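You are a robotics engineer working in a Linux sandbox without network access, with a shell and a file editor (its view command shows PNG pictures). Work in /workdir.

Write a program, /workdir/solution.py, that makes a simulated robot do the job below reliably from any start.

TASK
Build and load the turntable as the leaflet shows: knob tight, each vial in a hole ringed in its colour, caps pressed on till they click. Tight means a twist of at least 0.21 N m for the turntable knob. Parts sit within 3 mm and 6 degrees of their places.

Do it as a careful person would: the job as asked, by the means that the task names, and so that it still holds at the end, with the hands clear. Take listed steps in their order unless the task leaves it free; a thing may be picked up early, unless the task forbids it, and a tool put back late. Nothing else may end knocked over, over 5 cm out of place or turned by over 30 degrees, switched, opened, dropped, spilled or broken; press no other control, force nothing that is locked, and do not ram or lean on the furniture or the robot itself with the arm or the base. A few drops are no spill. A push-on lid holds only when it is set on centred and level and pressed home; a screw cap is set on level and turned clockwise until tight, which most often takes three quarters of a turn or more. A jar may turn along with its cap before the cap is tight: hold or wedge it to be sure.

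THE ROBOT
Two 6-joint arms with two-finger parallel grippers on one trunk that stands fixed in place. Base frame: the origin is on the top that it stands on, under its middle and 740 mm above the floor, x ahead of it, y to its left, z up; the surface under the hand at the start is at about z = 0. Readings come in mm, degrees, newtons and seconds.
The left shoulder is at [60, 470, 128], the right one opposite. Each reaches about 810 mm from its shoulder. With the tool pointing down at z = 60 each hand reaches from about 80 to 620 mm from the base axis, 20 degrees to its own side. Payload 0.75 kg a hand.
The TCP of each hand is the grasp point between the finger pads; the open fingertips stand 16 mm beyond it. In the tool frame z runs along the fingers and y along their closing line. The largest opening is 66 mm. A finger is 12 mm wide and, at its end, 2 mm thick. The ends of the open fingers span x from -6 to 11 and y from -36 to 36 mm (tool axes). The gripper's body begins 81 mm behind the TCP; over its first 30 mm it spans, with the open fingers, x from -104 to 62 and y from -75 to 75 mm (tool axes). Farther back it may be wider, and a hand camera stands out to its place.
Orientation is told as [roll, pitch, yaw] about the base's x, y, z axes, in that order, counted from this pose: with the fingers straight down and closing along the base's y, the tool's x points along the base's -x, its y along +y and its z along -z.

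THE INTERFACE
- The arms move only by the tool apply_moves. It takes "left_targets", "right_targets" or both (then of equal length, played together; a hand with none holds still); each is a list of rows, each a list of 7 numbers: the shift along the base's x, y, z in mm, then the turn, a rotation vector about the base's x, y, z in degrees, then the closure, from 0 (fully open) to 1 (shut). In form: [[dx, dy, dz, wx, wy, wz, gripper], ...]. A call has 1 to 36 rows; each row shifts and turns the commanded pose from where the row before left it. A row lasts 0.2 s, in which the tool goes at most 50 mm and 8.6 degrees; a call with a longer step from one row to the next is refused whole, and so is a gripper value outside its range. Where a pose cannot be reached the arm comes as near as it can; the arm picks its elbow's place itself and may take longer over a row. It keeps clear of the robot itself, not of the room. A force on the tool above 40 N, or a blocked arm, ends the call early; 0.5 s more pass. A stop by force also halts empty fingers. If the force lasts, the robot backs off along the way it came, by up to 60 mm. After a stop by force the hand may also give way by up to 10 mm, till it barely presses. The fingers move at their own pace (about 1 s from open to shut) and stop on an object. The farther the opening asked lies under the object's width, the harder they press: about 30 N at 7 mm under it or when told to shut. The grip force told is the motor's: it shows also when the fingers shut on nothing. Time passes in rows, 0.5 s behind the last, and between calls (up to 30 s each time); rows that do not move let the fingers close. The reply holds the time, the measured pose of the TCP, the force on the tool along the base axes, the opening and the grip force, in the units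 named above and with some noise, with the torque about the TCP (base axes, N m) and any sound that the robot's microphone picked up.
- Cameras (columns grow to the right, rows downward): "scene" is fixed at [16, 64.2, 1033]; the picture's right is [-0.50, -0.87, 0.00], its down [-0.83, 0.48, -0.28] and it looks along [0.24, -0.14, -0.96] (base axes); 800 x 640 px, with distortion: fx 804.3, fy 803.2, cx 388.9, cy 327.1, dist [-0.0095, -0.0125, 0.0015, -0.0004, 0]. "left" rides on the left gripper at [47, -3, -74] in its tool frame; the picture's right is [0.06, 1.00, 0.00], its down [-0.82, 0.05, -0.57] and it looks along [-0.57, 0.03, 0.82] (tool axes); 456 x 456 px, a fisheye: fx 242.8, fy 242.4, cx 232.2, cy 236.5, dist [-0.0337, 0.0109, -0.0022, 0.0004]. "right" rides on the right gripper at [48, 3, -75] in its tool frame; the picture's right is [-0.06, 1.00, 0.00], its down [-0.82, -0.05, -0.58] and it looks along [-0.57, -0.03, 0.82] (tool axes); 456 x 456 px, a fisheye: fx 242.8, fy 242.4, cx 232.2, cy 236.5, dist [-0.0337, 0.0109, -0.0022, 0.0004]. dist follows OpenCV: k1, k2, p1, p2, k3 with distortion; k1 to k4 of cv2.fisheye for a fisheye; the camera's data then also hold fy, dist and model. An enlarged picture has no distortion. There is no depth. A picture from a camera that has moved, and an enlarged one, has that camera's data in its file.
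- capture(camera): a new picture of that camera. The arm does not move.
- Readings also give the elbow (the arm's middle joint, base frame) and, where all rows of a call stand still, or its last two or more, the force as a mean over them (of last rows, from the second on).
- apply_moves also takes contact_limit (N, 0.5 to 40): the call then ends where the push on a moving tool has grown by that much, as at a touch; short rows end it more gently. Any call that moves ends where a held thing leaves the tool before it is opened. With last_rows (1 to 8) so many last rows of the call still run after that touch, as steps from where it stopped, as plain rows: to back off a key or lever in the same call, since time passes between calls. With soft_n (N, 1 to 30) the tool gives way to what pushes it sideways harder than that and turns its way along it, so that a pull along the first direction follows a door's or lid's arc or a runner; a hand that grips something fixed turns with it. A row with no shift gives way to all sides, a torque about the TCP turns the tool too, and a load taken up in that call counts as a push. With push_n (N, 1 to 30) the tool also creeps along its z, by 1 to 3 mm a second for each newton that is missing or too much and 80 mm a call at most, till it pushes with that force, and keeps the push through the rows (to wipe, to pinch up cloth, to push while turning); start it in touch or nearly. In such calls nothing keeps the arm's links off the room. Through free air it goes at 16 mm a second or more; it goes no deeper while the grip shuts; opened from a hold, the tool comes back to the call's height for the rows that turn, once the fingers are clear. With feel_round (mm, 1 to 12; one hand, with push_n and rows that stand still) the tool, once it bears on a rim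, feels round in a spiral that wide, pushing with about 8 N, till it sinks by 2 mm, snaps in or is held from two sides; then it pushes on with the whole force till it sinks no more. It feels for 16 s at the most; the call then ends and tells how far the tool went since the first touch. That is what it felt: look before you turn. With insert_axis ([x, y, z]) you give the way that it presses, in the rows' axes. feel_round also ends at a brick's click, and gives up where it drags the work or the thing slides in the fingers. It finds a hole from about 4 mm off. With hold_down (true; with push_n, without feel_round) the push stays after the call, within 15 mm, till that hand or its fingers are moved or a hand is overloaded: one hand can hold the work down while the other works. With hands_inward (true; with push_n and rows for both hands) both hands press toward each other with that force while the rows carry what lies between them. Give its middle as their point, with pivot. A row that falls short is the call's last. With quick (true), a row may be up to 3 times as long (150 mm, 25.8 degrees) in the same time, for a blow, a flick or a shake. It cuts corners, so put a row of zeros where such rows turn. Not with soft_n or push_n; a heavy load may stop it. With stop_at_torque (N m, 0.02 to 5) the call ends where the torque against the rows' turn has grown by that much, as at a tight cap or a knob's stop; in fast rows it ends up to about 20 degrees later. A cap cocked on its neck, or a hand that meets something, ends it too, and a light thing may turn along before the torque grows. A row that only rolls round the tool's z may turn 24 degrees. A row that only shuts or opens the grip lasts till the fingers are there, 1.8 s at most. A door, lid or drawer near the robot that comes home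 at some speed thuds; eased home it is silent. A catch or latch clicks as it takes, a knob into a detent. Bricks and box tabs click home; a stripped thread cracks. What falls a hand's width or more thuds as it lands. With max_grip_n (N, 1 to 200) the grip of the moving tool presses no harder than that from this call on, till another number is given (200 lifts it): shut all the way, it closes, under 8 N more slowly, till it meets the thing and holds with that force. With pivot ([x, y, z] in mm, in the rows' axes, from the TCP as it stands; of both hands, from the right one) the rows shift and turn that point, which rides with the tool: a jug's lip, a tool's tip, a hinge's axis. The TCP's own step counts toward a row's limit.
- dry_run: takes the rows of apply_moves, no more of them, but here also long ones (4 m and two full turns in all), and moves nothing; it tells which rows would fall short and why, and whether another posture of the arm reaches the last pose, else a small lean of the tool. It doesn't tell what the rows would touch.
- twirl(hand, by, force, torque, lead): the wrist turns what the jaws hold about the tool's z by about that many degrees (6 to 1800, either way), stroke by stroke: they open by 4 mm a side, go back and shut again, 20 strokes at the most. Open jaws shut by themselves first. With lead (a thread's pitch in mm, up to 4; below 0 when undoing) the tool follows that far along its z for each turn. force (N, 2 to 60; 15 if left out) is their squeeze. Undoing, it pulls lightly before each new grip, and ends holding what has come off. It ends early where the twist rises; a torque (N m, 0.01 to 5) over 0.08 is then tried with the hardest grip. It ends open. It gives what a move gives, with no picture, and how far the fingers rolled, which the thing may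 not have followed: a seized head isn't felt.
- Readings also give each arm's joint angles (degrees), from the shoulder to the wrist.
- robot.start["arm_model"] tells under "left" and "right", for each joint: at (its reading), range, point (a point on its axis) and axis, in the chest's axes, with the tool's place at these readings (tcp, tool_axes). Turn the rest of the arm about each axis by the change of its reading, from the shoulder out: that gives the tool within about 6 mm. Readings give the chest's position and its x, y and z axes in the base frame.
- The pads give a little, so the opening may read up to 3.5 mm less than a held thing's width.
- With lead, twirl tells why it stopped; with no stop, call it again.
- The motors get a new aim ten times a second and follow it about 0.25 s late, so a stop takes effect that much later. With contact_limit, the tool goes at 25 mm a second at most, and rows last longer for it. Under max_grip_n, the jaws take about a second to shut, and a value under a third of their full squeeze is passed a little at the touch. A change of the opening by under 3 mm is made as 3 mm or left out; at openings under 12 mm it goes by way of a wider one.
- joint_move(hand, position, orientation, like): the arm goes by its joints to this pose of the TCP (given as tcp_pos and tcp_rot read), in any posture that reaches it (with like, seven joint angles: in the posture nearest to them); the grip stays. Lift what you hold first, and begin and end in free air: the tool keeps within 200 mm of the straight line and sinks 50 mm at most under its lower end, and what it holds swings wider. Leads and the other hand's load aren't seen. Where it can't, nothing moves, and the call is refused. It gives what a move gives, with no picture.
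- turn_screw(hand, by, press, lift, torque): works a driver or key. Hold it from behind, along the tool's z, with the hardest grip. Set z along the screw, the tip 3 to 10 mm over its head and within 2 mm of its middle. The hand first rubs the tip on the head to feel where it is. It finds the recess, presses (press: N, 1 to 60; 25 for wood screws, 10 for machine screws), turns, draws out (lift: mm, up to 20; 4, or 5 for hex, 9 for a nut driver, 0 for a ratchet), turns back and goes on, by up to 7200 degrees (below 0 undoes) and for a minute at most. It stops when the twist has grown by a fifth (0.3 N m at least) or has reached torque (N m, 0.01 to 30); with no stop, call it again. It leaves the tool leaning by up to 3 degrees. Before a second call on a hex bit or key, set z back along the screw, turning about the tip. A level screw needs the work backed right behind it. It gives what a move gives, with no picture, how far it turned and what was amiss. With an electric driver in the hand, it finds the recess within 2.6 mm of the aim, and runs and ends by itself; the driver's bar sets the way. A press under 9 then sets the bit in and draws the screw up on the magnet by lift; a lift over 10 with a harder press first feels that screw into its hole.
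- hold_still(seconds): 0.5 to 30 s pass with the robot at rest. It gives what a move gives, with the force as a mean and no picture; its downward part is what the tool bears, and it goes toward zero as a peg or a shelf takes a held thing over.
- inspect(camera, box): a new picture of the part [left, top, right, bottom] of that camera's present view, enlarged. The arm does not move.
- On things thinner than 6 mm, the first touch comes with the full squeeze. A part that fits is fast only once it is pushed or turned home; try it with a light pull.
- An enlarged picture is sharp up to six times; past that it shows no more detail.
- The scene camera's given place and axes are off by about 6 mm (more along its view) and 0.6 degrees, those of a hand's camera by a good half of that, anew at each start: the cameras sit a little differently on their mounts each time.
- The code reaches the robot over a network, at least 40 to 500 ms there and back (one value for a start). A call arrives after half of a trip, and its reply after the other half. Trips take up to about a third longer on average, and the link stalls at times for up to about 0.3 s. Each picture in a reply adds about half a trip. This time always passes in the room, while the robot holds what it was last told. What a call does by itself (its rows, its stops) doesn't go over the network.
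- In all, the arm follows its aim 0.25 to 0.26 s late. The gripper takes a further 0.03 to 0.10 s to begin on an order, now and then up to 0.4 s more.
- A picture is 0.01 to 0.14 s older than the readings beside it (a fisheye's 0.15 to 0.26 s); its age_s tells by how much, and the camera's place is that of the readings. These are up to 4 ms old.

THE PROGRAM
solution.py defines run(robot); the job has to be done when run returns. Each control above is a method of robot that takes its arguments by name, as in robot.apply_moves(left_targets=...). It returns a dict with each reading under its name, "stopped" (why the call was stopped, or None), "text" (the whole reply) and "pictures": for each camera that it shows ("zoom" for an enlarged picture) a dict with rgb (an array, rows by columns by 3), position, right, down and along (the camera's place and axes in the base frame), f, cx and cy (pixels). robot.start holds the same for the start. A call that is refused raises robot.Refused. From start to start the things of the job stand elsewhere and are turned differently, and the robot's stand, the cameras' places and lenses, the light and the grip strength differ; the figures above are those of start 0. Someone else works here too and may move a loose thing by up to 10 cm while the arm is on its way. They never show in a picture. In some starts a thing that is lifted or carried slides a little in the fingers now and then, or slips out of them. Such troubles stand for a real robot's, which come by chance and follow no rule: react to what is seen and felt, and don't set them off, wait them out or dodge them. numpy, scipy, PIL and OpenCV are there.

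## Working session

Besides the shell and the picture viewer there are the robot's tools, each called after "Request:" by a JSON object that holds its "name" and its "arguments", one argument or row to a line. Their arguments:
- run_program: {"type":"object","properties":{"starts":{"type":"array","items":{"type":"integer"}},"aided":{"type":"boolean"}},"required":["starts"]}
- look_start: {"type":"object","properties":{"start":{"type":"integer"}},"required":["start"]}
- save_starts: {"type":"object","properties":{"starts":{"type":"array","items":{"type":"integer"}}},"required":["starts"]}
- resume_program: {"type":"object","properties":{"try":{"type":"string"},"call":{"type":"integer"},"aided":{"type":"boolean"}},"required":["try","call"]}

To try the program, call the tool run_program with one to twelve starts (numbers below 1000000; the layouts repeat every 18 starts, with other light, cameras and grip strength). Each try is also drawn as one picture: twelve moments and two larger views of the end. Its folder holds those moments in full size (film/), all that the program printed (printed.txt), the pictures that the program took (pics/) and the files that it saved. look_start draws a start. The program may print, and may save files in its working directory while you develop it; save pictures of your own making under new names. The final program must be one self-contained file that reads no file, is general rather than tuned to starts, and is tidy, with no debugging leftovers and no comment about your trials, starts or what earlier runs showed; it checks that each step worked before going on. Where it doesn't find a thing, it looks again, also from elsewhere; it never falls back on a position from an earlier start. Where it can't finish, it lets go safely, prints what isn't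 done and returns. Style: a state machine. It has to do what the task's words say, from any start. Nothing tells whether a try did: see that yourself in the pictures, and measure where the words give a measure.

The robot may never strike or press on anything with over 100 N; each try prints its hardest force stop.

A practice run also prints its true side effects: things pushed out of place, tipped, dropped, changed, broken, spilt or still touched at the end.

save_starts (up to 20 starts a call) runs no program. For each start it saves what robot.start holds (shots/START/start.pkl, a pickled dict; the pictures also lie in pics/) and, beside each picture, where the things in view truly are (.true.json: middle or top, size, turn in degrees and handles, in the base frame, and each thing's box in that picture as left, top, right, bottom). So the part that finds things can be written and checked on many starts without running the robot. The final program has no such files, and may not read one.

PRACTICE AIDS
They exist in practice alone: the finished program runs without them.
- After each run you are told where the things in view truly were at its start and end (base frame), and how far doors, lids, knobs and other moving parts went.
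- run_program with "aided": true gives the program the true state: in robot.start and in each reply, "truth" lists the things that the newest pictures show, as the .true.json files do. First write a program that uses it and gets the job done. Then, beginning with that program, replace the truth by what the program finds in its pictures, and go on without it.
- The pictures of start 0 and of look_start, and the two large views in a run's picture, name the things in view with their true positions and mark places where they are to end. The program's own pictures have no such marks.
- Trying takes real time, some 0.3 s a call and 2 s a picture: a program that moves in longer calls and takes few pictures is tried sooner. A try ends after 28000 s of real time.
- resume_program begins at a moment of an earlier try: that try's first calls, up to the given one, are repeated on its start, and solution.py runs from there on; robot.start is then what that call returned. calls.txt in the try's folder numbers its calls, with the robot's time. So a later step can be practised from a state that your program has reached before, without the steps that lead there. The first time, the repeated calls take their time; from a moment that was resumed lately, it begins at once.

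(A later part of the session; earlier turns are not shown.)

```bash
cd /workdir && ls && wc -l src/* dev/* && cat src/a_head.py src/c_chain.py
```

```text
dev
mont.py
pics
runs
shots
solution.py
src
start0
v
   127 src/a_head.py
   449 src/b_vision.py
    59 src/c_chain.py
   187 src/d_arm.py
   134 src/e_world.py
   115 src/f_plan.py
   110 src/g_survey.py
   137 src/h_skills.py
     8 dev/build.py
    14 dev/cal14.pkl
    15 dev/calls.py
    90 dev/core0.py
    13 dev/e1.py
    31 dev/e2.py
    27 dev/e3.py
    19 dev/e4.py
    24 dev/e5.py
    16 dev/e6.py
    60 dev/e7.py
    14 dev/fits.py
    30 dev/harness.py
    22 dev/lib.py
    23 dev/m1.py
    28 dev/m2.py
    26 dev/m3.py
    35 dev/m4.py
     4 dev/mount008.pkl
   162 dev/obs008.pkl
    42 dev/replay.py
     5 dev/sh.py
    16 dev/t1.py
    13 dev/t2.py
    15 dev/t3.py
    26 dev/t4.py
    31 dev/t5.py
    13 dev/t6.py
    15 dev/t7.py
    12 dev/t8.py
    29 dev/t9.py
    61 dev/vis0.py
  2257 total
"""Build and load the turntable as the leaflet shows.

Order of work: three spacers on the pins, the hole plate (arrow over arrow), the
knob, six vials in the rings of their colour, six caps.  Lengths are in mm and
angles in radians, in the base frame, unless a name says otherwise.
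"""
import itertools
from dataclasses import dataclass, field

import cv2
import numpy as np
from scipy.optimize import least_squares
from scipy.spatial.transform import Rotation

DEG = np.pi / 180
EYE = np.eye(3)
UP = EYE[2]
DOWN = np.diag([-1.0, 1.0, -1.0])       # tool axes with the fingers straight down

# The parts, each in its own frame: origin under its middle, x toward its red arrow.
DISC_R = 82.0
BASE_TOP, PIN_TOP, SPINDLE_TOP = 25.0, 48.5, 69.0
PIN_CIRCLE, PIN_ANGLES = 34.0, (70 * DEG, 180 * DEG, 290 * DEG)
PLATE_SEAT, PLATE_THICK, HUB_TOP = 41.0, 4.0, 18.0
HOLE_CIRCLE, HOLE_R, RING_R = 62.0, 11.05, 16.1
CAP_SEAT = 60.0
VIALS = ('blue', 'green', 'orange')
RADIUS = dict(spacer=7.0, knob=15.5, cap=10.0, plate=15.5, **dict.fromkeys(VIALS, 10.25))
HEIGHT = dict(spacer=16.0, knob=16.0, cap=12.7, plate=HUB_TOP, **dict.fromkeys(VIALS, 45.0))

# A colour is told by a weighted sum of red, green and blue; hues are in degrees.
TINT = dict(blue=(-.7, -.3, 1), green=(-.6, 1, -.4), orange=(1, 0, -1), spacer=(.6, .4, -1),
            knob=(-1, .5, .5), red=(1, -.5, -.5), light=(.33, .34, .33), dark=(-.33, -.34, -.33))
HUES = dict(red=(-20, 13), orange=(13, 34), spacer=(34, 62), green=(100, 160), knob=(160, 197),
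            blue=(197, 240))

TIP = 16.0                              # the fingertips stand this far beyond the TCP
FULL_GAP = 66.0


# ---------------------------------------------------------------- geometry

def rot(vector):
    return cv2.Rodrigues(np.asarray(vector, float))[0]


def rot_vector(matrix):
    return Rotation.from_matrix(matrix).as_rotvec()


def rot_z(angle):
    return rot(UP * angle)


def nearest_rotation(matrix):
    u, _, vt = np.linalg.svd(matrix)
    return u @ vt


def wrap(angle):
    return (angle + np.pi) % (2 * np.pi) - np.pi


def norm(vector):
    return np.linalg.norm(vector, axis=-1)


def polar(radius, angle, z=0.0):
    return np.stack(np.broadcast_arrays(radius * np.cos(angle), radius * np.sin(angle), z), -1)


def around(count):
    return np.arange(count) * 2 * np.pi / count


def flat(vector, z=0.0):
    return np.array([vector[0], vector[1], z], float)


def swing(source, target):
    """The smallest rotation that turns one unit vector onto another."""
    axis = np.cross(source, target)
    return rot(axis / (norm(axis) + 1e-12) * np.arctan2(norm(axis), source @ target))


class Pose:
    """A place p and axes R.  `a @ b` chains poses, `a(points)` maps points."""

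    def __init__(self, p=(0, 0, 0), R=EYE):
        self.p, self.R = np.array(p, float), np.array(R, float)

    def __matmul__(self, other):
        return Pose(self(other.p), self.R @ other.R)

    def __call__(self, points):
        return np.asarray(points, float) @ self.R.T + self.p

    @property
    def inv(self):
        return Pose(-self.p @ self.R, self.R.T)

    @property
    def yaw(self):
        return np.arctan2(self.R[1, 0] - self.R[0, 1], self.R[0, 0] + self.R[1, 1])

    @property
    def tilt(self):
        return np.arccos(np.clip(self.R[2, 2], -1, 1))

    def shifted(self, shift):
        return Pose(self.p + shift, self.R)

    def raised(self, height):
        return self.shifted(UP * height)

    def levelled(self, z):
        return Pose(flat(self.p, z), rot_z(self.yaw))


def pin_place(index):
    return polar(PIN_CIRCLE, PIN_ANGLES[index], BASE_TOP)


def hole_place(index):
    return polar(HOLE_CIRCLE, index * np.pi / 4, PLATE_THICK)


# ---------------------------------------------------------------- the arms' geometry

JOINTS = [0, 1, 3, 4, 5, 6]             # the readings that belong to real joints


def turn_between(axis, source, target):
    """The angle about an axis that takes one vector round to another."""
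    return np.arctan2(axis @ np.cross(source, target), source @ target - (axis @ source) * (axis @ target))


class Chain:
    """The nominal kinematics of one arm, which has a spherical wrist."""

    def __init__(self, start, side):
        model = start['arm_model'][side]
        chest = Pose(start['chest position'], nearest_rotation(np.transpose(start['chest axes'])))
        self.at = np.radians(model['at'])[JOINTS]
        self.low, self.high = np.radians(model['range'])[JOINTS].T
        self.points = chest(model['point'])[JOINTS]
        axes = np.array(model['axis'])[JOINTS] @ chest.R.T
        self.axes = axes / norm(axes)[:, None]
        self.home = chest @ Pose(model['tcp'], nearest_rotation(np.transpose(model['tool_axes'])))
        self.shoulder = self.points[1]

    def links(self, q):
        """The tool's pose, and each joint's axis and a point on it."""
        moved, axes, points = Pose(), [], []
        for axis, point, angle in zip(self.axes, self.points, q - self.at):
            axes.append(moved.R @ axis)
            points.append(moved(point))
            turn = rot(axis * angle)
            moved = moved @ Pose(point - turn @ point, turn)
        return moved @ self.home, np.array(axes), np.array(points)

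    def pose(self, q):
        return self.links(q)[0]

    def jacobian(self, q, point):
        _, axes, points = self.links(q)
        return np.hstack([np.cross(axes, point - points), axes]).T

    def joints(self, pose):
        """The joint angles for a tool pose, elbow up; they may lie outside the joints' ranges."""
        axes, moved = self.axes, pose @ self.home.inv
        upper, fore = self.points[2] - self.shoulder, self.points[4] - self.points[2]
        wrist = moved(self.points[4]) - self.shoulder
        change = np.zeros(6)
        change[0] = turn_between(axes[0], upper + fore, wrist)
        bend = (wrist @ wrist - upper @ upper - fore @ fore) / (2 * norm(upper) * norm(fore))
        change[2] = np.arccos(np.clip(bend, -1, 1)) - turn_between(axes[2], upper, fore)
        turned, elbow = rot(axes[0] * change[0]), rot(axes[2] * change[2])
        change[1] = turn_between(axes[1], upper + elbow @ fore, turned.T @ wrist)
        rest = (turned @ rot(axes[1] * change[1]) @ elbow).T @ moved.R
        roll = rest @ axes[5]
        change[4] = np.arccos(np.clip(axes[3] @ roll, -1, 1)) - turn_between(axes[4], axes[3], axes[5])
        pitched = rot(axes[4] * change[4])
        change[3] = turn_between(axes[3], pitched @ axes[5], roll)
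        change[5] = turn_between(axes[5], axes[4], (rot(axes[3] * change[3]) @ pitched).T @ rest @ axes[4])
        return wrap(self.at + change)
```

```bash
cd /workdir && cat src/b_vision.py
```

```text
# ---------------------------------------------------------------- pictures

# Corners of one finger in the tool frame, y counted outward from its pad.
FINGER = np.array([[7.9, 0, 16], [7.9, 1.5, 16], [-2.4, 0, 16], [-2.4, 1.5, 16], [21, 0, -36], [21, 19, -36],
                   [-13, 0, -55], [-13, 22, -55], [29, 0, -45], [29, 22, -45], [29, 0, -66], [29, 24, -66]])


class View:
    """A picture, white-balanced, with the pose of its camera."""

    def __init__(self, picture):
        self.camera = self.told = Pose(picture['position'], nearest_rotation(
            np.array([picture['right'], picture['down'], picture['along']], float).T))
        self.focal = np.array([picture['f'], picture.get('fy', picture['f'])], float)
        self.middle = np.array([picture['cx'], picture['cy']], float)
        self.model, self.dist = picture.get('model'), picture.get('dist')
        image = cv2.GaussianBlur(np.asarray(picture['rgb'], np.float32), (0, 0), .7)
        self.size = np.array(image.shape[1::-1])
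        self.clear = np.ones(image.shape[:2], np.uint8)
        self.clear[[0, 1, -2, -1]] = self.clear[:, [0, 1, -2, -1]] = 0
        if self.model == 'fisheye':
            pixels = np.dstack(np.meshgrid(*map(np.arange, self.size)))
            self.clear[norm((pixels - self.middle) / self.focal) > 1.02] = 0
        sample = image[::3, ::3].reshape(-1, 3)
        sample = sample[sample.mean(1) > .5 * np.percentile(sample.mean(1), 90)] + 1
        gain = np.ones(3, np.float32)
        for spread in (.45, .25, .15):
            colour = sample * gain
            grey = sample[np.ptp(colour, axis=1) < spread * colour.max(1)]
            if len(grey) > 200:
                gain = 1 / np.median(grey / grey.mean(1, keepdims=True), axis=0)
        self.gain, self.image, self.level = gain, image * gain, np.median(sample)

    def balance(self, gain):
        self.gain, self.image = gain, self.image * (gain / self.gain)

    def pixel(self, points):
        x = self.camera.inv(points)
        if self.model == 'fisheye':
            radius = norm(x[..., :2]) + 1e-9
            angle = np.arctan2(radius, x[..., 2])
            plane = x[..., :2] * (angle * np.polyval([*self.dist[::-1], 1], angle ** 2) / radius)[..., None]
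        else:
            plane = x[..., :2] / np.maximum(x[..., 2:], 1e-3)
            if self.model == 'radial':
                square = (plane ** 2).sum(-1, keepdims=True).clip(0, 1)
                plane = plane * (1 + square * (self.dist[0] + square * self.dist[1]))
        return np.clip(plane * self.focal + self.middle, -9000, 9000)

    def ray(self, pixel):
        plane = (np.asarray(pixel, float) - self.middle) / self.focal
        if self.model == 'fisheye':
            angle = radius = norm(plane) + 1e-9
            for _ in range(5):
                angle = radius / np.polyval([*self.dist[::-1], 1], angle ** 2)
            plane = plane * (np.tan(angle) / radius)[..., None]
        x = np.concatenate([plane, np.ones_like(plane[..., :1])], -1)
        return x / norm(x)[..., None] @ self.camera.R.T

    def ground(self, pixel, z):
        """Where the sight line through a pixel meets the level z."""
        ray = self.ray(pixel)
        return self.camera.p + ray * ((z - self.camera.p[2]) / np.minimum(ray[..., 2], -1e-3))[..., None]

    def scale(self, point):
        """Pixels per mm at a point."""
        step = np.cross(point - self.camera.p, self.camera.R[:, 1])
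        return norm(self.pixel(point + step / norm(step)) - self.pixel(point))

    def sample(self, pixels, image=None):
        image = self.image if image is None else image
        grid = np.asarray(pixels, np.float32)
        values = cv2.remap(image, grid.reshape(-1, grid.shape[-2], 2), None, cv2.INTER_LINEAR)
        return values.reshape(grid.shape[:-1] + image.shape[2:])

    def shows(self, points):
        return self.sample(self.pixel(np.atleast_2d(points)), self.clear) > 0

    def silhouette(self, points):
        """Mask of the convex body that the points span."""
        points = np.asarray(points, float)
        if self.model == 'fisheye' and len(points) < 20:
            share = np.linspace(0, 1, 6)[:, None, None, None]
            points = (points[:, None] * share + points[None] * (1 - share)).reshape(-1, 3)
        points = points[self.camera.inv(points)[:, 2] > 3]
        mask = np.zeros_like(self.clear)
        if len(points) > 2:
            cv2.fillConvexPoly(mask, cv2.convexHull(np.int32(self.pixel(points) * 8)), 1, shift=3)
        return mask

    def hide(self, points, margin=2):
        kernel = np.ones((2 * margin + 1,) * 2, np.uint8)
        self.clear[cv2.dilate(self.silhouette(points), kernel) > 0] = 0

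    def hide_fingers(self, tool, gap):
        for side in (-1, 1):
            corners = tool((FINGER + [0, gap / 2, 0]) * [1, side, 1])
            self.hide(corners[:8])
            self.hide(corners[4:])
        self.hide(tool([[x, y, z] for x in (-100, 0) for y in (-75, 75) for z in (-72, -80)]))

    def chart(self, middle, half, step, z):
        """The picture laid out on the level z (rows along x): colours, mask, points."""
        span = np.arange(-half, half + step / 2, step)
        points = flat(middle, z) + np.stack(np.broadcast_arrays(span[:, None], span[None], 0.0), -1)
        pixels = self.pixel(points)
        return self.sample(pixels), self.sample(pixels, self.clear) > 0, points


def hue_and_saturation(colours):
    colours = np.asarray(colours, np.float32)
    hue = cv2.cvtColor(colours.reshape(-1, 1, 3), cv2.COLOR_RGB2HSV)[:, 0, 0].reshape(colours.shape[:-1])
    return (hue + 60) % 360 - 60, np.ptp(colours, axis=-1) / (colours.max(-1) + 25)


def has_colour(colours, name, least=.22):
    hue, saturation = hue_and_saturation(colours)
    return (hue >= HUES[name][0]) & (hue < HUES[name][1]) & (saturation > least)


# ---------------------------------------------------------------- shapes
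# A shape maps the camera's place (in the part's frame) to rows of edge samples:
# point, tangent, direction in which the tint falls off, tint.

def edges(points, tangents, outward, tint):
    return np.hstack(np.broadcast_arrays(points, tangents, outward, np.array(TINT[tint], float)))


def circle(radius, z, tint, angles, middle=(0, 0, 0)):
    return edges(polar(radius, angles, z) + flat(middle), polar(1, angles + np.pi / 2), polar(1, angles), tint)


def facing(eye, width, count):
    """Angles of an arc that faces the eye."""
    return np.arctan2(eye[1], eye[0]) + np.linspace(-width, width, count)


def flanks(radius, low, high, tint, eye, count=10):
    """The two straight edges of a cylinder's outline."""
    if norm(eye[:2]) < 1.3 * radius:
        return np.zeros((0, 12))
    angles = np.repeat(facing(eye, np.arccos(radius / norm(eye[:2])), 2), count)
    heights = np.tile(np.linspace(low, high, count), 2)
    return edges(polar(radius, angles, heights), UP, polar(1, angles), tint)


def outline(profile, tint, eye, count):
    """The curved edges of the outline of a convex turned body; profile: (radius, z)."""
    radius, z = np.array(profile, float).T
    angles = around(count)
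    toward = polar(1, angles) @ eye
    sight = np.arctan2(radius - toward[:, None], np.abs(eye[2] - z))
    corner = sight.argmax(1)
    return circle(radius[corner], z[corner], tint, angles)


def arrow(start, end, half_width):
    corners = np.array([[start[0], -half_width, start[1]], [end, 0, start[1]], [start[0], half_width, start[1]]])
    rows = []
    for a, b in zip(corners, np.roll(corners, -1, 0)):
        along = (b - a) / norm(b - a)
        rows.append(edges(a + np.linspace(.25, .75, 6)[:, None] * (b - a), along, np.cross(along, UP), 'red'))
    return np.vstack(rows)


def base_rim(eye):
    return outline([(80.2, BASE_TOP), (81.75, BASE_TOP - 1.6), (81.75, BASE_TOP - 6.4)], 'dark', eye, 128)


def base_shape(eye):
    rim = base_rim(eye)
    rim[:, :2] *= np.tile([1.0028, .9995, .9984, .9995], 32)[:, None]       # the rim has 32 corners
    return np.vstack([rim, arrow((72.0, BASE_TOP), 80.3, 6.0)])


def plate_shape(colours):
    rows = [arrow((34.0, PLATE_THICK), 42.0, 6.0)]
    for index, colour in enumerate(colours):
        radius = RING_R if colour else HOLE_R
        rows.append(circle(radius, PLATE_THICK, colour or 'dark', around(32), hole_place(index)))
    rows = np.vstack(rows)
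    return lambda eye: rows


def spacer_shape(eye):
    return np.vstack([outline([(7, 16), (7, 0)], 'spacer', eye, 48), flanks(7, 2, 14, 'spacer', eye, 8),
                      circle(3.5, 16, 'dark', around(24))])


def knob_shape(eye):
    return np.vstack([outline([(15, 16), (15.5, 15.2), (15.5, 5)], 'knob', eye, 72),
                      circle(4.3, 16, 'dark', around(32))])


def cap_shape(eye):
    return np.vstack([circle(4.4, HEIGHT['cap'], 'red', around(40))])


def vial_shape(colour):
    def shape(eye):
        band = outline([(7.6, 35.3), (10.25, 32), (10.25, 12)], colour, eye, 48)
        mouth = circle(7.5, 35.3, colour, facing(eye, 1.2, 16)) * np.repeat([1, 1, -1, 1], 3)
        return np.vstack([band[band[:, 2] < 13], flanks(10.25, 14, 30, colour, eye), mouth])
    return shape


SHAPES = dict(spacer=spacer_shape, knob=knob_shape, cap=cap_shape, **{c: vial_shape(c) for c in VIALS})


def body(kind, pose, low=0.0, high=None, radius=None):
    """Points on the two rims of a part, or of a slice of it."""
    heights = np.array([[low], [HEIGHT[kind] if high is None else high]])
    return pose(polar(radius or RADIUS[kind], around(16), heights).reshape(-1, 3))


# ---------------------------------------------------------------- fitting

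@dataclass
class Fit:
    pose: Pose
    share: float        # of the edge samples in view, the share that found its edge
    count: int          # edge samples in view
    firmness: np.ndarray = None     # inverse covariance of the pose's shifts and turns


def find_edges(view, rows, pose, reach):
    """For each edge sample: the pixel of the best edge near it, its normal, seen?, found?"""
    points = pose(rows[:, :3])
    pixels = view.pixel(points)
    along = view.pixel(points + .05 * rows[:, 3:6] @ pose.R.T) - pixels
    outward = view.pixel(points + .05 * rows[:, 6:9] @ pose.R.T) - pixels
    along /= norm(along)[:, None] + 1e-12
    normals = along[:, ::-1] * [1, -1]
    normals *= np.where((normals * outward).sum(1) < 0, -1, 1)[:, None]
    steps = np.arange(-np.ceil(reach) - 1.5, np.ceil(reach) + 1.6, .5)
    line = pixels[:, None] + steps[:, None] * normals[:, None]
    colours = sum(view.sample(line + k * along[:, None]) for k in (-1, 0, 1)) / 3
    clear = view.sample(line, view.clear) > 0
    change = colours[:, :-4] - colours[:, 4:]
    fall = np.minimum(.58 * norm(change), 4 * (change * rows[:, None, 9:]).sum(2)) * (clear[:, :-4] & clear[:, 4:])
    steps = steps[2:-2]
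    best = (fall * np.exp(-.4 * (steps / reach) ** 2))[:, 1:-1].argmax(1) + 1
    index = np.arange(len(rows))
    before, peak, after = (fall[index, best + k] for k in (-1, 0, 1))
    offset = steps[best] + .5 * np.clip(.5 * (before - after) / np.minimum(before - 2 * peak + after, -1e-6), -1, 1)
    seen = clear[:, clear.shape[1] // 2]
    brightness = colours[index, best + 2].max(1)
    found = seen & (peak > .045 * brightness + 2.5) & (peak >= .98 * np.maximum(before, after))
    return pixels + offset[:, None] * normals, normals, seen, found


def fit_shape(view, shape, guess, spread, reach, axes=EYE):
    """Fit a shape to the edges in a view.

    spread: how far the pose may lie from the guess (3 shifts, 3 turns in degrees, along
    `axes`).  reach: how far (mm) from the guess the first search for edges goes.
    """
    weight = 1 / (np.array(spread, float) * [1, 1, 1, DEG, DEG, DEG]) ** 2
    scale = view.scale(guess.p)
    finest = max(1.5, .3 * scale)
    reaches = [finest] * 2
    while reaches[0] < reach * scale:
        reaches.insert(0, reaches[0] * 1.5)
    pose = guess
    for reach in reaches:
        rows = shape(pose.inv(view.camera.p))
        targets, normals, seen, found = find_edges(view, rows, pose, reach)
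        if found.sum() < 6:
            return Fit(pose, 0.0, int(seen.sum()))
        for width in (.6, .4, .3):
            points = pose(rows[found, :3])
            pixels = view.pixel(points)
            miss = ((targets[found] - pixels) * normals[found]).sum(1)
            slope = np.stack([((view.pixel(points + .01 * axis) - pixels) * normals[found]).sum(1) / .01
                              for axis in EYE], 1)
            jacobian = np.hstack([slope @ axes, np.cross(points - pose.p, slope) @ axes])
            trust = 1 / (1 + (miss / (width * reach)) ** 2) ** 2 / (.4 * reach) ** 2
            drift = np.r_[(pose.p - guess.p) @ axes, rot_vector(pose.R @ guess.R.T) @ axes]
            step = np.linalg.solve(jacobian.T * trust @ jacobian + np.diag(weight),
                                   jacobian.T @ (trust * miss) - weight * drift)
            pose = Pose(pose.p + axes @ step[:3], rot(axes @ step[3:]) @ pose.R)
    share = (np.abs(miss) < .55 * finest).sum() / max(seen.sum(), 1)
    return Fit(pose, share, int(seen.sum()), jacobian.T * trust @ jacobian)


# ---------------------------------------------------------------- finding the two discs

def disc_peaks(values, mask, step, inner, outer, count=3):
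    """Chart cells where the mean of the values in one ring most exceeds that in another."""
    span = np.arange(-int(outer[1] / step), int(outer[1] / step) + 1) * step
    distance = np.hypot(span[:, None], span[None])
    mask = mask.astype(np.float32)
    means, shares = [], []
    for low, high in (inner, outer):
        kernel = ((distance >= low) & (distance < high)).astype(np.float32)
        total, share = (cv2.filter2D(a, -1, kernel / kernel.sum(), borderType=cv2.BORDER_CONSTANT)
                        for a in (values.astype(np.float32) * mask, mask))
        means.append(total / (share + 1e-3))
        shares.append(share)
    score = (means[0] - means[1]) * (shares[0] > .6) * (shares[1] > .45)
    for _ in range(count):
        cell = np.unravel_index(score.argmax(), score.shape)
        if score[cell] <= 0:
            return
        yield cell
        cv2.circle(score, (int(cell[1]), int(cell[0])), int(25 / step), 0, -1)


def arrow_angle(view, pose, radius, z):
    """Direction of the red arrow on a disc, in the disc's frame; None if none shows."""
    angles = around(360)
    points = pose(polar(radius + np.array([[-1.5], [0], [1.5]]), angles, z))
    red = (has_colour(view.sample(view.pixel(points)), 'red', .3) & view.shows(points)).sum(0)
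    near = sum(np.roll(red, k) for k in range(-5, 6))
    if near.max() < 6:
        return None
    peak = angles[near.argmax()]
    offsets = wrap(angles - peak)
    return peak + np.average(offsets, weights=red * (np.abs(offsets) < 12 * DEG))


def search_base(view, middle, half, slack):
    """The base anywhere within `half` of a point; slack: the camera's doubt in degrees."""
    colours, mask, points = view.chart(middle, half + 100, 3.0, BASE_TOP)
    dark = -np.log(colours.max(2) + 20)
    for cell in disc_peaks(dark, mask, 3.0, (50, 78), (88, 104)):
        spread = [20, 20, 3 * slack, slack, slack, .01]
        fit = fit_shape(view, base_rim, Pose(flat(points[cell])), spread, 14)
        angle = arrow_angle(view, fit.pose, 75, BASE_TOP) if fit.share > .7 and fit.count > 65 else None
        if angle is not None:
            fit = fit_shape(view, base_shape, fit.pose @ Pose(R=rot_z(angle)), [20, 20, 20, 9, 9, 5], 1.5)
            if fit.share > .7:
                return fit
    return None


def ring_colours(view, pose):
    """The colour of the ring round each of the eight holes (None for none), or None if unsure."""
    names = []
    for index in range(8):
        points = pose(hole_place(index) + polar(14, around(24)))
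        colours = view.sample(view.pixel(points))[view.shows(points)]
        if len(colours) < 8:
            return None
        votes = {name: has_colour(colours, name, .16).mean() for name in VIALS}
        best = max(votes, key=votes.get)
        names.append(best if votes[best] > .4 else None)
    return names


def search_plate(view, middle, half, slack, z=0.0, colours=None):
    """The plate anywhere within `half` of a point: (fit, ring colours) or None."""
    chart, mask, points = view.chart(middle, half + 100, 2.0, z + PLATE_THICK)
    tinted = sum(has_colour(chart, name) for name in VIALS)
    rings = np.array([hole_place(index) + polar(14, around(10)) for index in range(8)]).reshape(-1, 3)
    turns = np.array([rings @ rot_z(angle).T for angle in around(72)[:9]])
    shifts = np.array(list(itertools.product(np.arange(-9, 10, 3.0), np.arange(-9, 10, 3.0), [0])))
    vivid = cv2.GaussianBlur(np.float32(sum(has_colour(view.image, name) for name in VIALS)), (0, 0), 1)
    spread = [20, 20, 3 * slack, slack, slack, 10]
    for cell in disc_peaks(tinted, mask, 2.0, (46, 78), (84, 100)):
        places = flat(points[cell], z) + shifts
        score = view.sample(view.pixel(places[:, None, None] + turns), vivid).mean(2)
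        place, turn = np.unravel_index(score.argmax(), score.shape)
        pose = Pose(places[place], rot_z(turn * 5 * DEG))
        for reach in (5, 2.5):
            names = ring_colours(view, pose)
            if names and sum(map(bool, names)) > 3:
                pose = fit_shape(view, lambda eye: plate_shape(names)(eye)[18:], pose, spread, reach).pose
        angle = arrow_angle(view, pose, 37, PLATE_THICK)
        if angle is None:
            continue
        pose = pose @ Pose(R=rot_z(round(angle / (np.pi / 4)) * np.pi / 4))
        names = colours or ring_colours(view, pose)
        if names and sorted(filter(None, names)) == sorted(VIALS * 2):
            fit = fit_shape(view, plate_shape(names), pose, [20, 20, 20, 9, 9, 5], 2.5)
            if fit.share > .6 and fit.count > 130:
                return fit, names
    return None


# ---------------------------------------------------------------- finding everything else

def search_leaflet(view, base):
    """The middle of the leaflet's lower edge, x pointing behind it: the nearest long straight edge."""
    depth, width = np.arange(96, 350, 2.0), np.arange(-480, 481, 5.0)
    grid = np.stack(np.broadcast_arrays(depth[:, None], width[None], 0.0), -1)
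    found = []
    for angle in np.radians(np.arange(-20, 20.1, .5)):
        frame = Pose(flat(base), rot_z(angle))
        pixels = view.pixel(frame(grid))
        grey, clear = np.log(view.sample(pixels).mean(2) + 10), view.sample(pixels, view.clear)
        step = cv2.blur((grey[2:] - grey[:-2]) * clear[2:] * clear[:-2], (3, 1))
        support = np.maximum(*(cv2.blur(np.float32(sign * step > .035), (84, 1), borderType=cv2.BORDER_CONSTANT)
                               for sign in (1, -1)))
        found.append((np.sort(support.max(1))[-4:].sum(), frame, support))
    _, frame, support = max(found, key=lambda entry: entry[0])
    rows = np.flatnonzero(support.max(1) > .6)
    if not len(rows):
        return None
    row = rows[0] + support[rows[0]:rows[0] + 3].max(1).argmax()
    return frame @ Pose([depth[row + 1], width[support[row] > support[row].max() - .02].mean(), 0])


# The coloured piece of each small part: colour, from z, to z, radius.
MARKS = dict(spacer=('spacer', 0, 16, 7), knob=('knob', 3, 16, 15.5), cap=('red', 12.7, 12.7, 4.4),
             **{colour: (colour, 12, 29, 10.25) for colour in VIALS})


def blobs(view, colour):
    """The convex masks of the patches of one colour, with their middles."""
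    mask = np.uint8(has_colour(view.image, colour, .26)) & view.clear
    for contour in cv2.findContours(mask, cv2.RETR_EXTERNAL, cv2.CHAIN_APPROX_SIMPLE)[0]:
        hull = cv2.convexHull(contour)
        moments = cv2.moments(hull)
        if moments['m00'] >= 8:
            middle = np.array([moments['m10'], moments['m01']]) / moments['m00']
            yield cv2.fillConvexPoly(np.zeros_like(mask), hull, 1), middle


def search_parts(view, kind):
    """Parts of one kind that stand upright on the bare table: (pose, likeness)."""
    colour, low, high, radius = MARKS[kind]
    for patch, middle in blobs(view, colour):
        pose = Pose(flat(view.ground(middle, (low + high) / 2)))
        if view.scale(pose.p) < .6 or view.ray(middle)[2] > -.25:
            continue
        model = view.silhouette(body(kind, pose, low, high, radius))
        overlap = (patch & model).sum() / max((patch | model).sum(), 1)
        if overlap < .4 or patch.sum() > 1.35 * model.sum() or (model & view.clear).sum() < .97 * model.sum():
            continue
        fit = fit_shape(view, SHAPES[kind], pose, [5, 5, .1, .01, .01, .01], 3)
        whole = view.silhouette(body(kind, fit.pose))
        border = cv2.dilate(whole, np.ones((13, 13))) - cv2.dilate(whole, np.ones((7, 7)))
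        colours = view.image[(border & view.clear) > 0]
        bare = (hue_and_saturation(colours)[1] < .16) & (colours.max(1) > .5 * view.level)
        if fit.share > .35 and len(bare) and bare.mean() > .55:
            yield fit.pose, (overlap + fit.share) / 2 * bare.mean()


def search_wood(view):
    """Points on the vial rack, or on anything else that is large and wooden."""
    colours, mask, points = view.chart(view.camera.p, 240, 4.0, 18.0)
    wood = cv2.morphologyEx(np.uint8(has_colour(colours, 'spacer') & mask), cv2.MORPH_CLOSE, np.ones((3, 3)))
    contours = [cv2.convexHull(c) for c in cv2.findContours(wood, cv2.RETR_EXTERNAL, cv2.CHAIN_APPROX_SIMPLE)[0]
                if cv2.contourArea(c) > 130]
    wood = cv2.erode(cv2.drawContours(np.zeros_like(wood), contours, -1, 1, -1), np.ones((3, 3)))
    return points[wood > 0]
```

```bash
cd /workdir && cat src/d_arm.py src/e_world.py
```

```text
# ---------------------------------------------------------------- moving and looking

# How far each joint's aim lies beyond its reading once it has moved backward or forward.
LAG = np.radians([[-.08, -1.05, -.78, -.15, -.17, -.15], [.08, -.35, -.08, .2, .17, .17]])
STRAIGHT_ARM = 596.0                    # longest distance asked for from shoulder to wrist


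class Arm:
    """One arm.  Poses are true ones: the joint readings corrected by the calibration."""

    def __init__(self, robot, side):
        self.robot, self.side = robot, side
        self.chain = Chain(robot.start, side)
        self.offsets = np.zeros(6)
        self.lag = LAG.mean(0)
        self.closure = 0.0
        self.read(robot.start)
        self.told_mount = self.mount = self.tool.inv @ View(robot.start['pictures'][side]).told

    def read(self, reply):
        def value(name):
            return np.array(reply[f'{self.side}_{name}'], float)
        axes = Rotation.from_euler('xyz', value('tcp_rot'), degrees=True).as_matrix() @ DOWN
        self.reading = Pose(value('tcp_pos'), axes)
        self.q = self.chain.joints(self.reading)
        self.force, self.torque = value('contact_force'), value('wrist_torque')
        self.gap, self.squeeze = float(value('finger_gap')), float(value('grasp_force'))
        self.stopped, self.text = reply['stopped'], reply['text']

    @property
    def tool(self):
        return self.pose(self.q)

    def pose(self, q):
        return self.chain.pose(q + self.offsets)

    def joints(self, tool):
        return self.chain.joints(tool) - self.offsets

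    def reaches(self, tool, margin=3 * DEG):
        wrist = (tool @ self.chain.home.inv)(self.chain.points[4])
        if norm(wrist - self.chain.shoulder) > STRAIGHT_ARM:
            return False
        q = self.joints(tool)
        return bool((q > self.chain.low + margin).all() and (q < self.chain.high - margin).all() and q[4] > 12 * DEG)

    def heading(self, point):
        """The direction from the shoulder to a point."""
        return np.arctan2(*(point - self.chain.shoulder)[1::-1])

    def view(self, picture):
        camera = self.tool @ self.mount
        view = View(picture)
        view.camera = Pose(camera.p, camera.R @ (self.reading @ self.told_mount).R.T @ view.told.R)
        view.hide_fingers(self.tool, self.gap)
        return view

    def look(self):
        return self.view(self.robot.capture(camera=self.side)['pictures'][self.side])

    def zoom(self, wide, point, size):
        """An enlarged view of `size` mm round a point; `wide` is a full view from this pose."""
        half = np.clip(size / 2 * wide.scale(point), 38, 150)
        middle = np.clip(wide.pixel(point), half, wide.size - half)
        box = [int(v) for v in np.r_[middle - half, middle + half]]
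        view = self.view(self.robot.inspect(camera=self.side, box=box)['pictures']['zoom'])
        view.balance(wide.gain)
        return view

    def rows(self, path, stride):
        """Rows that lead through the joint angles of a path, allowing for the joints' friction."""
        q, lag, rows = self.q, self.lag, []
        for target in path:
            start = q + lag
            lag = np.where(np.abs(target - q) < .02 * DEG, lag, np.where(target > q, LAG[1], LAG[0]))
            q, count = target, 1
            while True:
                poses = [self.chain.pose(a) for a in np.linspace(start, q + lag, count + 1)]
                steps = np.array([np.r_[b.p - a.p, rot_vector(b.R @ a.R.T) / DEG] for a, b in zip(poses, poses[1:])])
                excess = max(norm(steps[:, :3]).max() / stride, norm(steps[:, 3:]).max() / 8.4)
                if excess <= 1 and norm(np.degrees(q + lag - start)) < 30 * count:
                    break
                count = max(count + 1, int(count * excess))
            rows += [[*map(float, step), self.closure] for step in steps]
        return rows, q + lag

    def play(self, rows, **options):
        for first in range(0, len(rows), 36):
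            self.read(self.robot.apply_moves(**{self.side + '_targets': rows[first:first + 36]}, **options))
            if self.stopped:
                break

    def rest(self, count):
        return [[0.0] * 6 + [self.closure]] * count

    def follow(self, path, stride=45.0, rest=3, **options):
        """Move through a list of joint angles.  False if the move was stopped."""
        rows, aim = self.rows(path, stride)
        self.play(rows + self.rest(rest), **options)
        self.lag = np.clip(0 if self.stopped else aim - self.q, *LAG)
        return not self.stopped

    def line(self, target, start=None):
        """The joint angles along a straight line to a tool pose."""
        start = start or self.tool
        turn = rot_vector(target.R @ start.R.T)
        shares = np.linspace(0, 1, 2 + int(norm(target.p - start.p) / 20))[1:]
        return [self.joints(Pose(start.p + s * (target.p - start.p), rot(s * turn) @ start.R)) for s in shares]

    def grip(self, gap, **options):
        self.closure = float(np.clip(1 - gap / FULL_GAP, 0, 1))
        self.play(self.rest(1), **options)


# ---------------------------------------------------------------- calibration

@dataclass
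class Sighting:
    arm: Arm
    q: np.ndarray
    disc: str
    seen: Pose              # the disc in the camera's frame
    weight: np.ndarray      # turns the error of its pose into units of the expected error


class Calibration:
    """Finds the arms' joint offsets and camera mounts from views of the two level discs."""

    DOUBT = np.r_[np.radians([.5, .5, .5, 2.5, 2.5, 2.5]), 3.5, 3.5, 3.5, np.radians([.3, .3, .3])]
    NOISE = np.r_[.3, .3, .4, np.radians([.15, .15, .15])]

    def __init__(self, arms):
        self.arms, self.sightings, self.discs = arms, [], {}
        self.values = np.zeros((len(arms), 12))

    def add(self, arm, view, disc, fit):
        depth = np.r_[fit.pose.p - view.camera.p, 0, 0, 0] * (.006 if disc == 'base' else .002)
        covariance = 4 * np.linalg.inv(fit.firmness + 1e-6 * np.eye(6)) + np.diag(self.NOISE ** 2) + np.outer(depth, depth)
        weight = np.linalg.inv(np.linalg.cholesky(covariance))
        self.sightings.append(Sighting(arm, arm.q, disc, view.camera.inv @ fit.pose, weight))

    def count(self, arm):
        return sum(s.arm is arm for s in self.sightings)

    def mount(self, arm, values):
        return Pose(arm.told_mount.p + values[6:9], rot(values[9:]) @ arm.told_mount.R)

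    def solve(self, moves):
        """Fit, given the sightings before which their disc was moved: cost, values, disc poses."""
        values, places, keys = self.values.copy(), {}, []
        for index, sighting in enumerate(self.sightings):
            keys.append((sighting.disc, sum(m <= index for m in moves if self.sightings[m].disc == sighting.disc)))
        order = sorted(set(keys))
        for _ in range(4):
            jacobian = [np.eye(values.size, values.size + 3 * len(order)) / np.tile(self.DOUBT, len(values))[:, None]]
            errors = [(values / self.DOUBT).ravel()]
            for sighting, key in zip(self.sightings, keys):
                arm, which = sighting.arm, self.arms.index(sighting.arm)
                q = sighting.q + values[which, :6]
                tool = arm.chain.pose(q)
                camera = tool @ self.mount(arm, values[which])
                disc = camera @ sighting.seen
                place = places.setdefault(key, disc.levelled(0))
                block = np.zeros((6, jacobian[0].shape[1]))
                block[:, 12 * which:12 * which + 12] = np.hstack([
                    arm.chain.jacobian(q, disc.p), np.vstack([tool.R, 0 * EYE]),
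                    np.vstack([np.cross(tool.R.T, disc.p - camera.p).T, tool.R])])
                block[[0, 1, 5], values.size + 3 * order.index(key) + np.arange(3)] = -1
                jacobian.append(sighting.weight @ block)
                errors.append(sighting.weight @ np.r_[disc.p - place.p, rot_vector(disc.R @ place.R.T)])
            jacobian, errors = np.vstack(jacobian), np.concatenate(errors)
            step = np.linalg.lstsq(jacobian, -errors, rcond=None)[0]
            values += step[:values.size].reshape(values.shape)
            for key, (x, y, turn) in zip(order, step[values.size:].reshape(-1, 3)):
                places[key] = Pose(places[key].p + [x, y, 0], rot_z(turn) @ places[key].R)
        return errors @ errors, values, {key[0]: places[key] for key in order}

    def update(self):
        """Apply the best fit; where it is poor, allow that a disc was moved between two views."""
        moves, best = [], self.solve([])
        while best[0] > 50 + 8 * len(self.sightings) and len(moves) < min(4, len(self.sightings) - 1):
            trials = {m: self.solve(moves + [m]) for m in range(1, len(self.sightings)) if m not in moves}
            moves.append(min(trials, key=lambda m: trials[m][0]))
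            best = trials[moves[-1]]
        self.cost, self.values, self.discs = best
        for arm, values in zip(self.arms, self.values):
            arm.offsets, arm.mount = values[:6], self.mount(arm, values)
# ---------------------------------------------------------------- what is where

NEEDED = dict(spacer=3, knob=1, cap=6, **dict.fromkeys(VIALS, 2))
LEAFLET_SLOPE, LEAFLET_HALF, LEAFLET_TOP = 68 * DEG, 235.0, 300.0

# Balls that cover the hand, in the tool frame: x, y, z, radius (a finger's y counts from its pad).
FINGER_BALLS = np.array([[-1, 1, 15, 1.2], [7, 1, 15, 1.2], [-3, 2, 7, 2], [8, 2, 7, 2], [-5, 3.5, -3, 3.5],
                         [9, 3.5, -3, 3.5], [-9, 6, -18, 6], [11, 6, -18, 6], [-13, 10, -38, 10],
                         [17, 10, -38, 10], [-15, 11, -58, 12], [18, 11, -58, 12]], float)
BODY_BALLS = np.array([[x, y, -95, 17] for x in (-16, 16) for y in (-62, -30, 0, 30, 62)]
                      + [[50, 0, -82, 16], [-55, 0, -122, 26], [-82, 0, -118, 30], [0, 0, -140, 42],
                         [0, 0, -200, 42]], float)


@dataclass(eq=False)
class Part:
    kind: str
    pose: Pose
    likeness: float = 1.0
    failures: int = 0


@dataclass(eq=False)
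class Slot:
    """A place on the turntable: what belongs there, and where, in the turntable's frame."""
    kind: str
    place: np.ndarray
    name: str
    filled: bool = False
    failures: int = 0


def part_balls(kind):
    """Balls that cover a part, in its own frame."""
    if kind == 'plate':
        return np.c_[np.vstack([polar(DISC_R - 4, around(24), 4), polar(45, around(12), 4)]), np.full(36, 4)]
    return np.c_[polar(RADIUS[kind] - 4, around(6), 4), np.full(6, 4)]


def hand_balls(gap):
    fingers = [(FINGER_BALLS + [0, gap / 2, 0, 0]) * [1, side, 1, 1] for side in (-1, 1)]
    return np.vstack(fingers + [BODY_BALLS])


class World:
    """Where things were last seen, and how far a hand is from them."""

    def __init__(self, shoulders):
        self.base = self.leaflet = self.colours = None
        self.parts, self.slots, self.wood = [], [], set()
        self.fixed = [[0, 0, 50, 75], [0, 0, 32, 140], [0, 0, 22, 1000]]
        for x, y, _ in shoulders:
            self.fixed += [[x, y, 105, 14], [x, y, 66, 160]]

    def of_kind(self, kind):
        return [part for part in self.parts if part.kind == kind]

    def seat(self, slot):
        return self.base @ Pose(slot.place)

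    def lay_out(self):
        """List the turntable's places in the order of the leaflet."""
        holes = [(index, colour, hole_place(index)) for index, colour in enumerate(self.colours) if colour]
        self.slots = [Slot('spacer', pin_place(index), f'spacer {index + 1}') for index in range(3)]
        self.slots += [Slot('plate', UP * PLATE_SEAT, 'hole plate'), Slot('knob', UP * (PLATE_SEAT + HUB_TOP), 'knob')]
        self.slots += [Slot(colour, flat(place, BASE_TOP), f'vial in hole {index + 1}') for index, colour, place in holes]
        self.slots += [Slot('cap', flat(place, CAP_SEAT), f'cap in hole {index + 1}') for index, _, place in holes]

    def has(self, kind):
        return any(slot.filled and slot.kind == kind for slot in self.slots)

    def behind_leaflet(self, point):
        if self.leaflet is None:
            return False
        depth, across, _ = self.leaflet.inv(point)
        return depth > 0 and abs(across) < LEAFLET_HALF + .5 * depth

    def on_disc(self, point):
        discs = [self.base] + [part.pose for part in self.of_kind('plate')]
        return any(norm((point - disc.p)[:2]) < DISC_R + 5 for disc in discs)

    def note(self, kind, pose, likeness):
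        """Enter a part that was seen, or bring its entry up to date."""
        if self.behind_leaflet(pose.p) or self.on_disc(pose.p):
            return
        for part in self.of_kind(kind):
            if norm(part.pose.p - pose.p) < 2 * RADIUS[kind] + 4:
                if likeness > part.likeness - .15:
                    part.pose, part.likeness = pose, max(likeness, part.likeness)
                return
        self.parts.append(Part(kind, pose, likeness))

    def posts(self, without=None):
        """Everything but the leaflet as upright cylinders (x, y, radius, top), leaving out a part or slot."""
        posts = self.fixed + [[x, y, 9, 24] for x, y in self.wood]
        for part in self.parts:
            if part is not without:
                posts.append([*part.pose.p[:2], RADIUS[part.kind], HEIGHT[part.kind]])
                if part.kind == 'plate':
                    posts.append([*part.pose.p[:2], DISC_R, PLATE_THICK])
        if self.base is None:
            return np.array(posts, float)
        x, y, _ = self.base.p
        if not isinstance(without, Slot):
            posts.append([x, y, DISC_R, PLATE_SEAT + PLATE_THICK if self.has('plate') else BASE_TOP])
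        elif without.kind in ('plate', 'knob'):
            return np.array(posts, float)
        posts += [[x, y, 8, 40], [x, y, 4, SPINDLE_TOP]]
        for slot in self.slots:
            x, y, z = self.seat(slot).p
            if isinstance(without, Slot) and norm((slot.place - without.place)[:2]) < 1:
                continue
            if slot.kind == 'spacer':
                posts.append([x, y, 3, PIN_TOP])
            if slot.filled:
                posts.append([x, y, RADIUS[slot.kind], z + HEIGHT[slot.kind]])
        return np.array(posts, float)

    def clearance(self, tools, balls, posts):
        """For each tool pose, the smallest gap between the balls and anything but the table."""
        points = np.array([tool(balls[:, :3]) for tool in tools])
        middle = points.reshape(-1, 3).mean(0)
        posts = posts[norm(posts[:, :2] - middle[:2]) - posts[:, 2] < norm(points - middle).max() + 80]
        side = norm(points[..., None, :2] - posts[:, :2]) - posts[:, 2]
        above = points[..., None, 2] - posts[:, 3]
        gaps = np.where((side > 0) & (above > 0), np.hypot(side, above), np.maximum(side, above))
        gaps = gaps.min(2, initial=80)
        if self.leaflet is not None:
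            depth, across, z = np.moveaxis(self.leaflet.inv(points), -1, 0)
            gaps = np.minimum(gaps, np.max([z * np.cos(LEAFLET_SLOPE) - depth * np.sin(LEAFLET_SLOPE) - 3,
                                            np.abs(across) - LEAFLET_HALF, z - LEAFLET_TOP], axis=0))
        return (gaps - balls[:, 3]).min(1)
```

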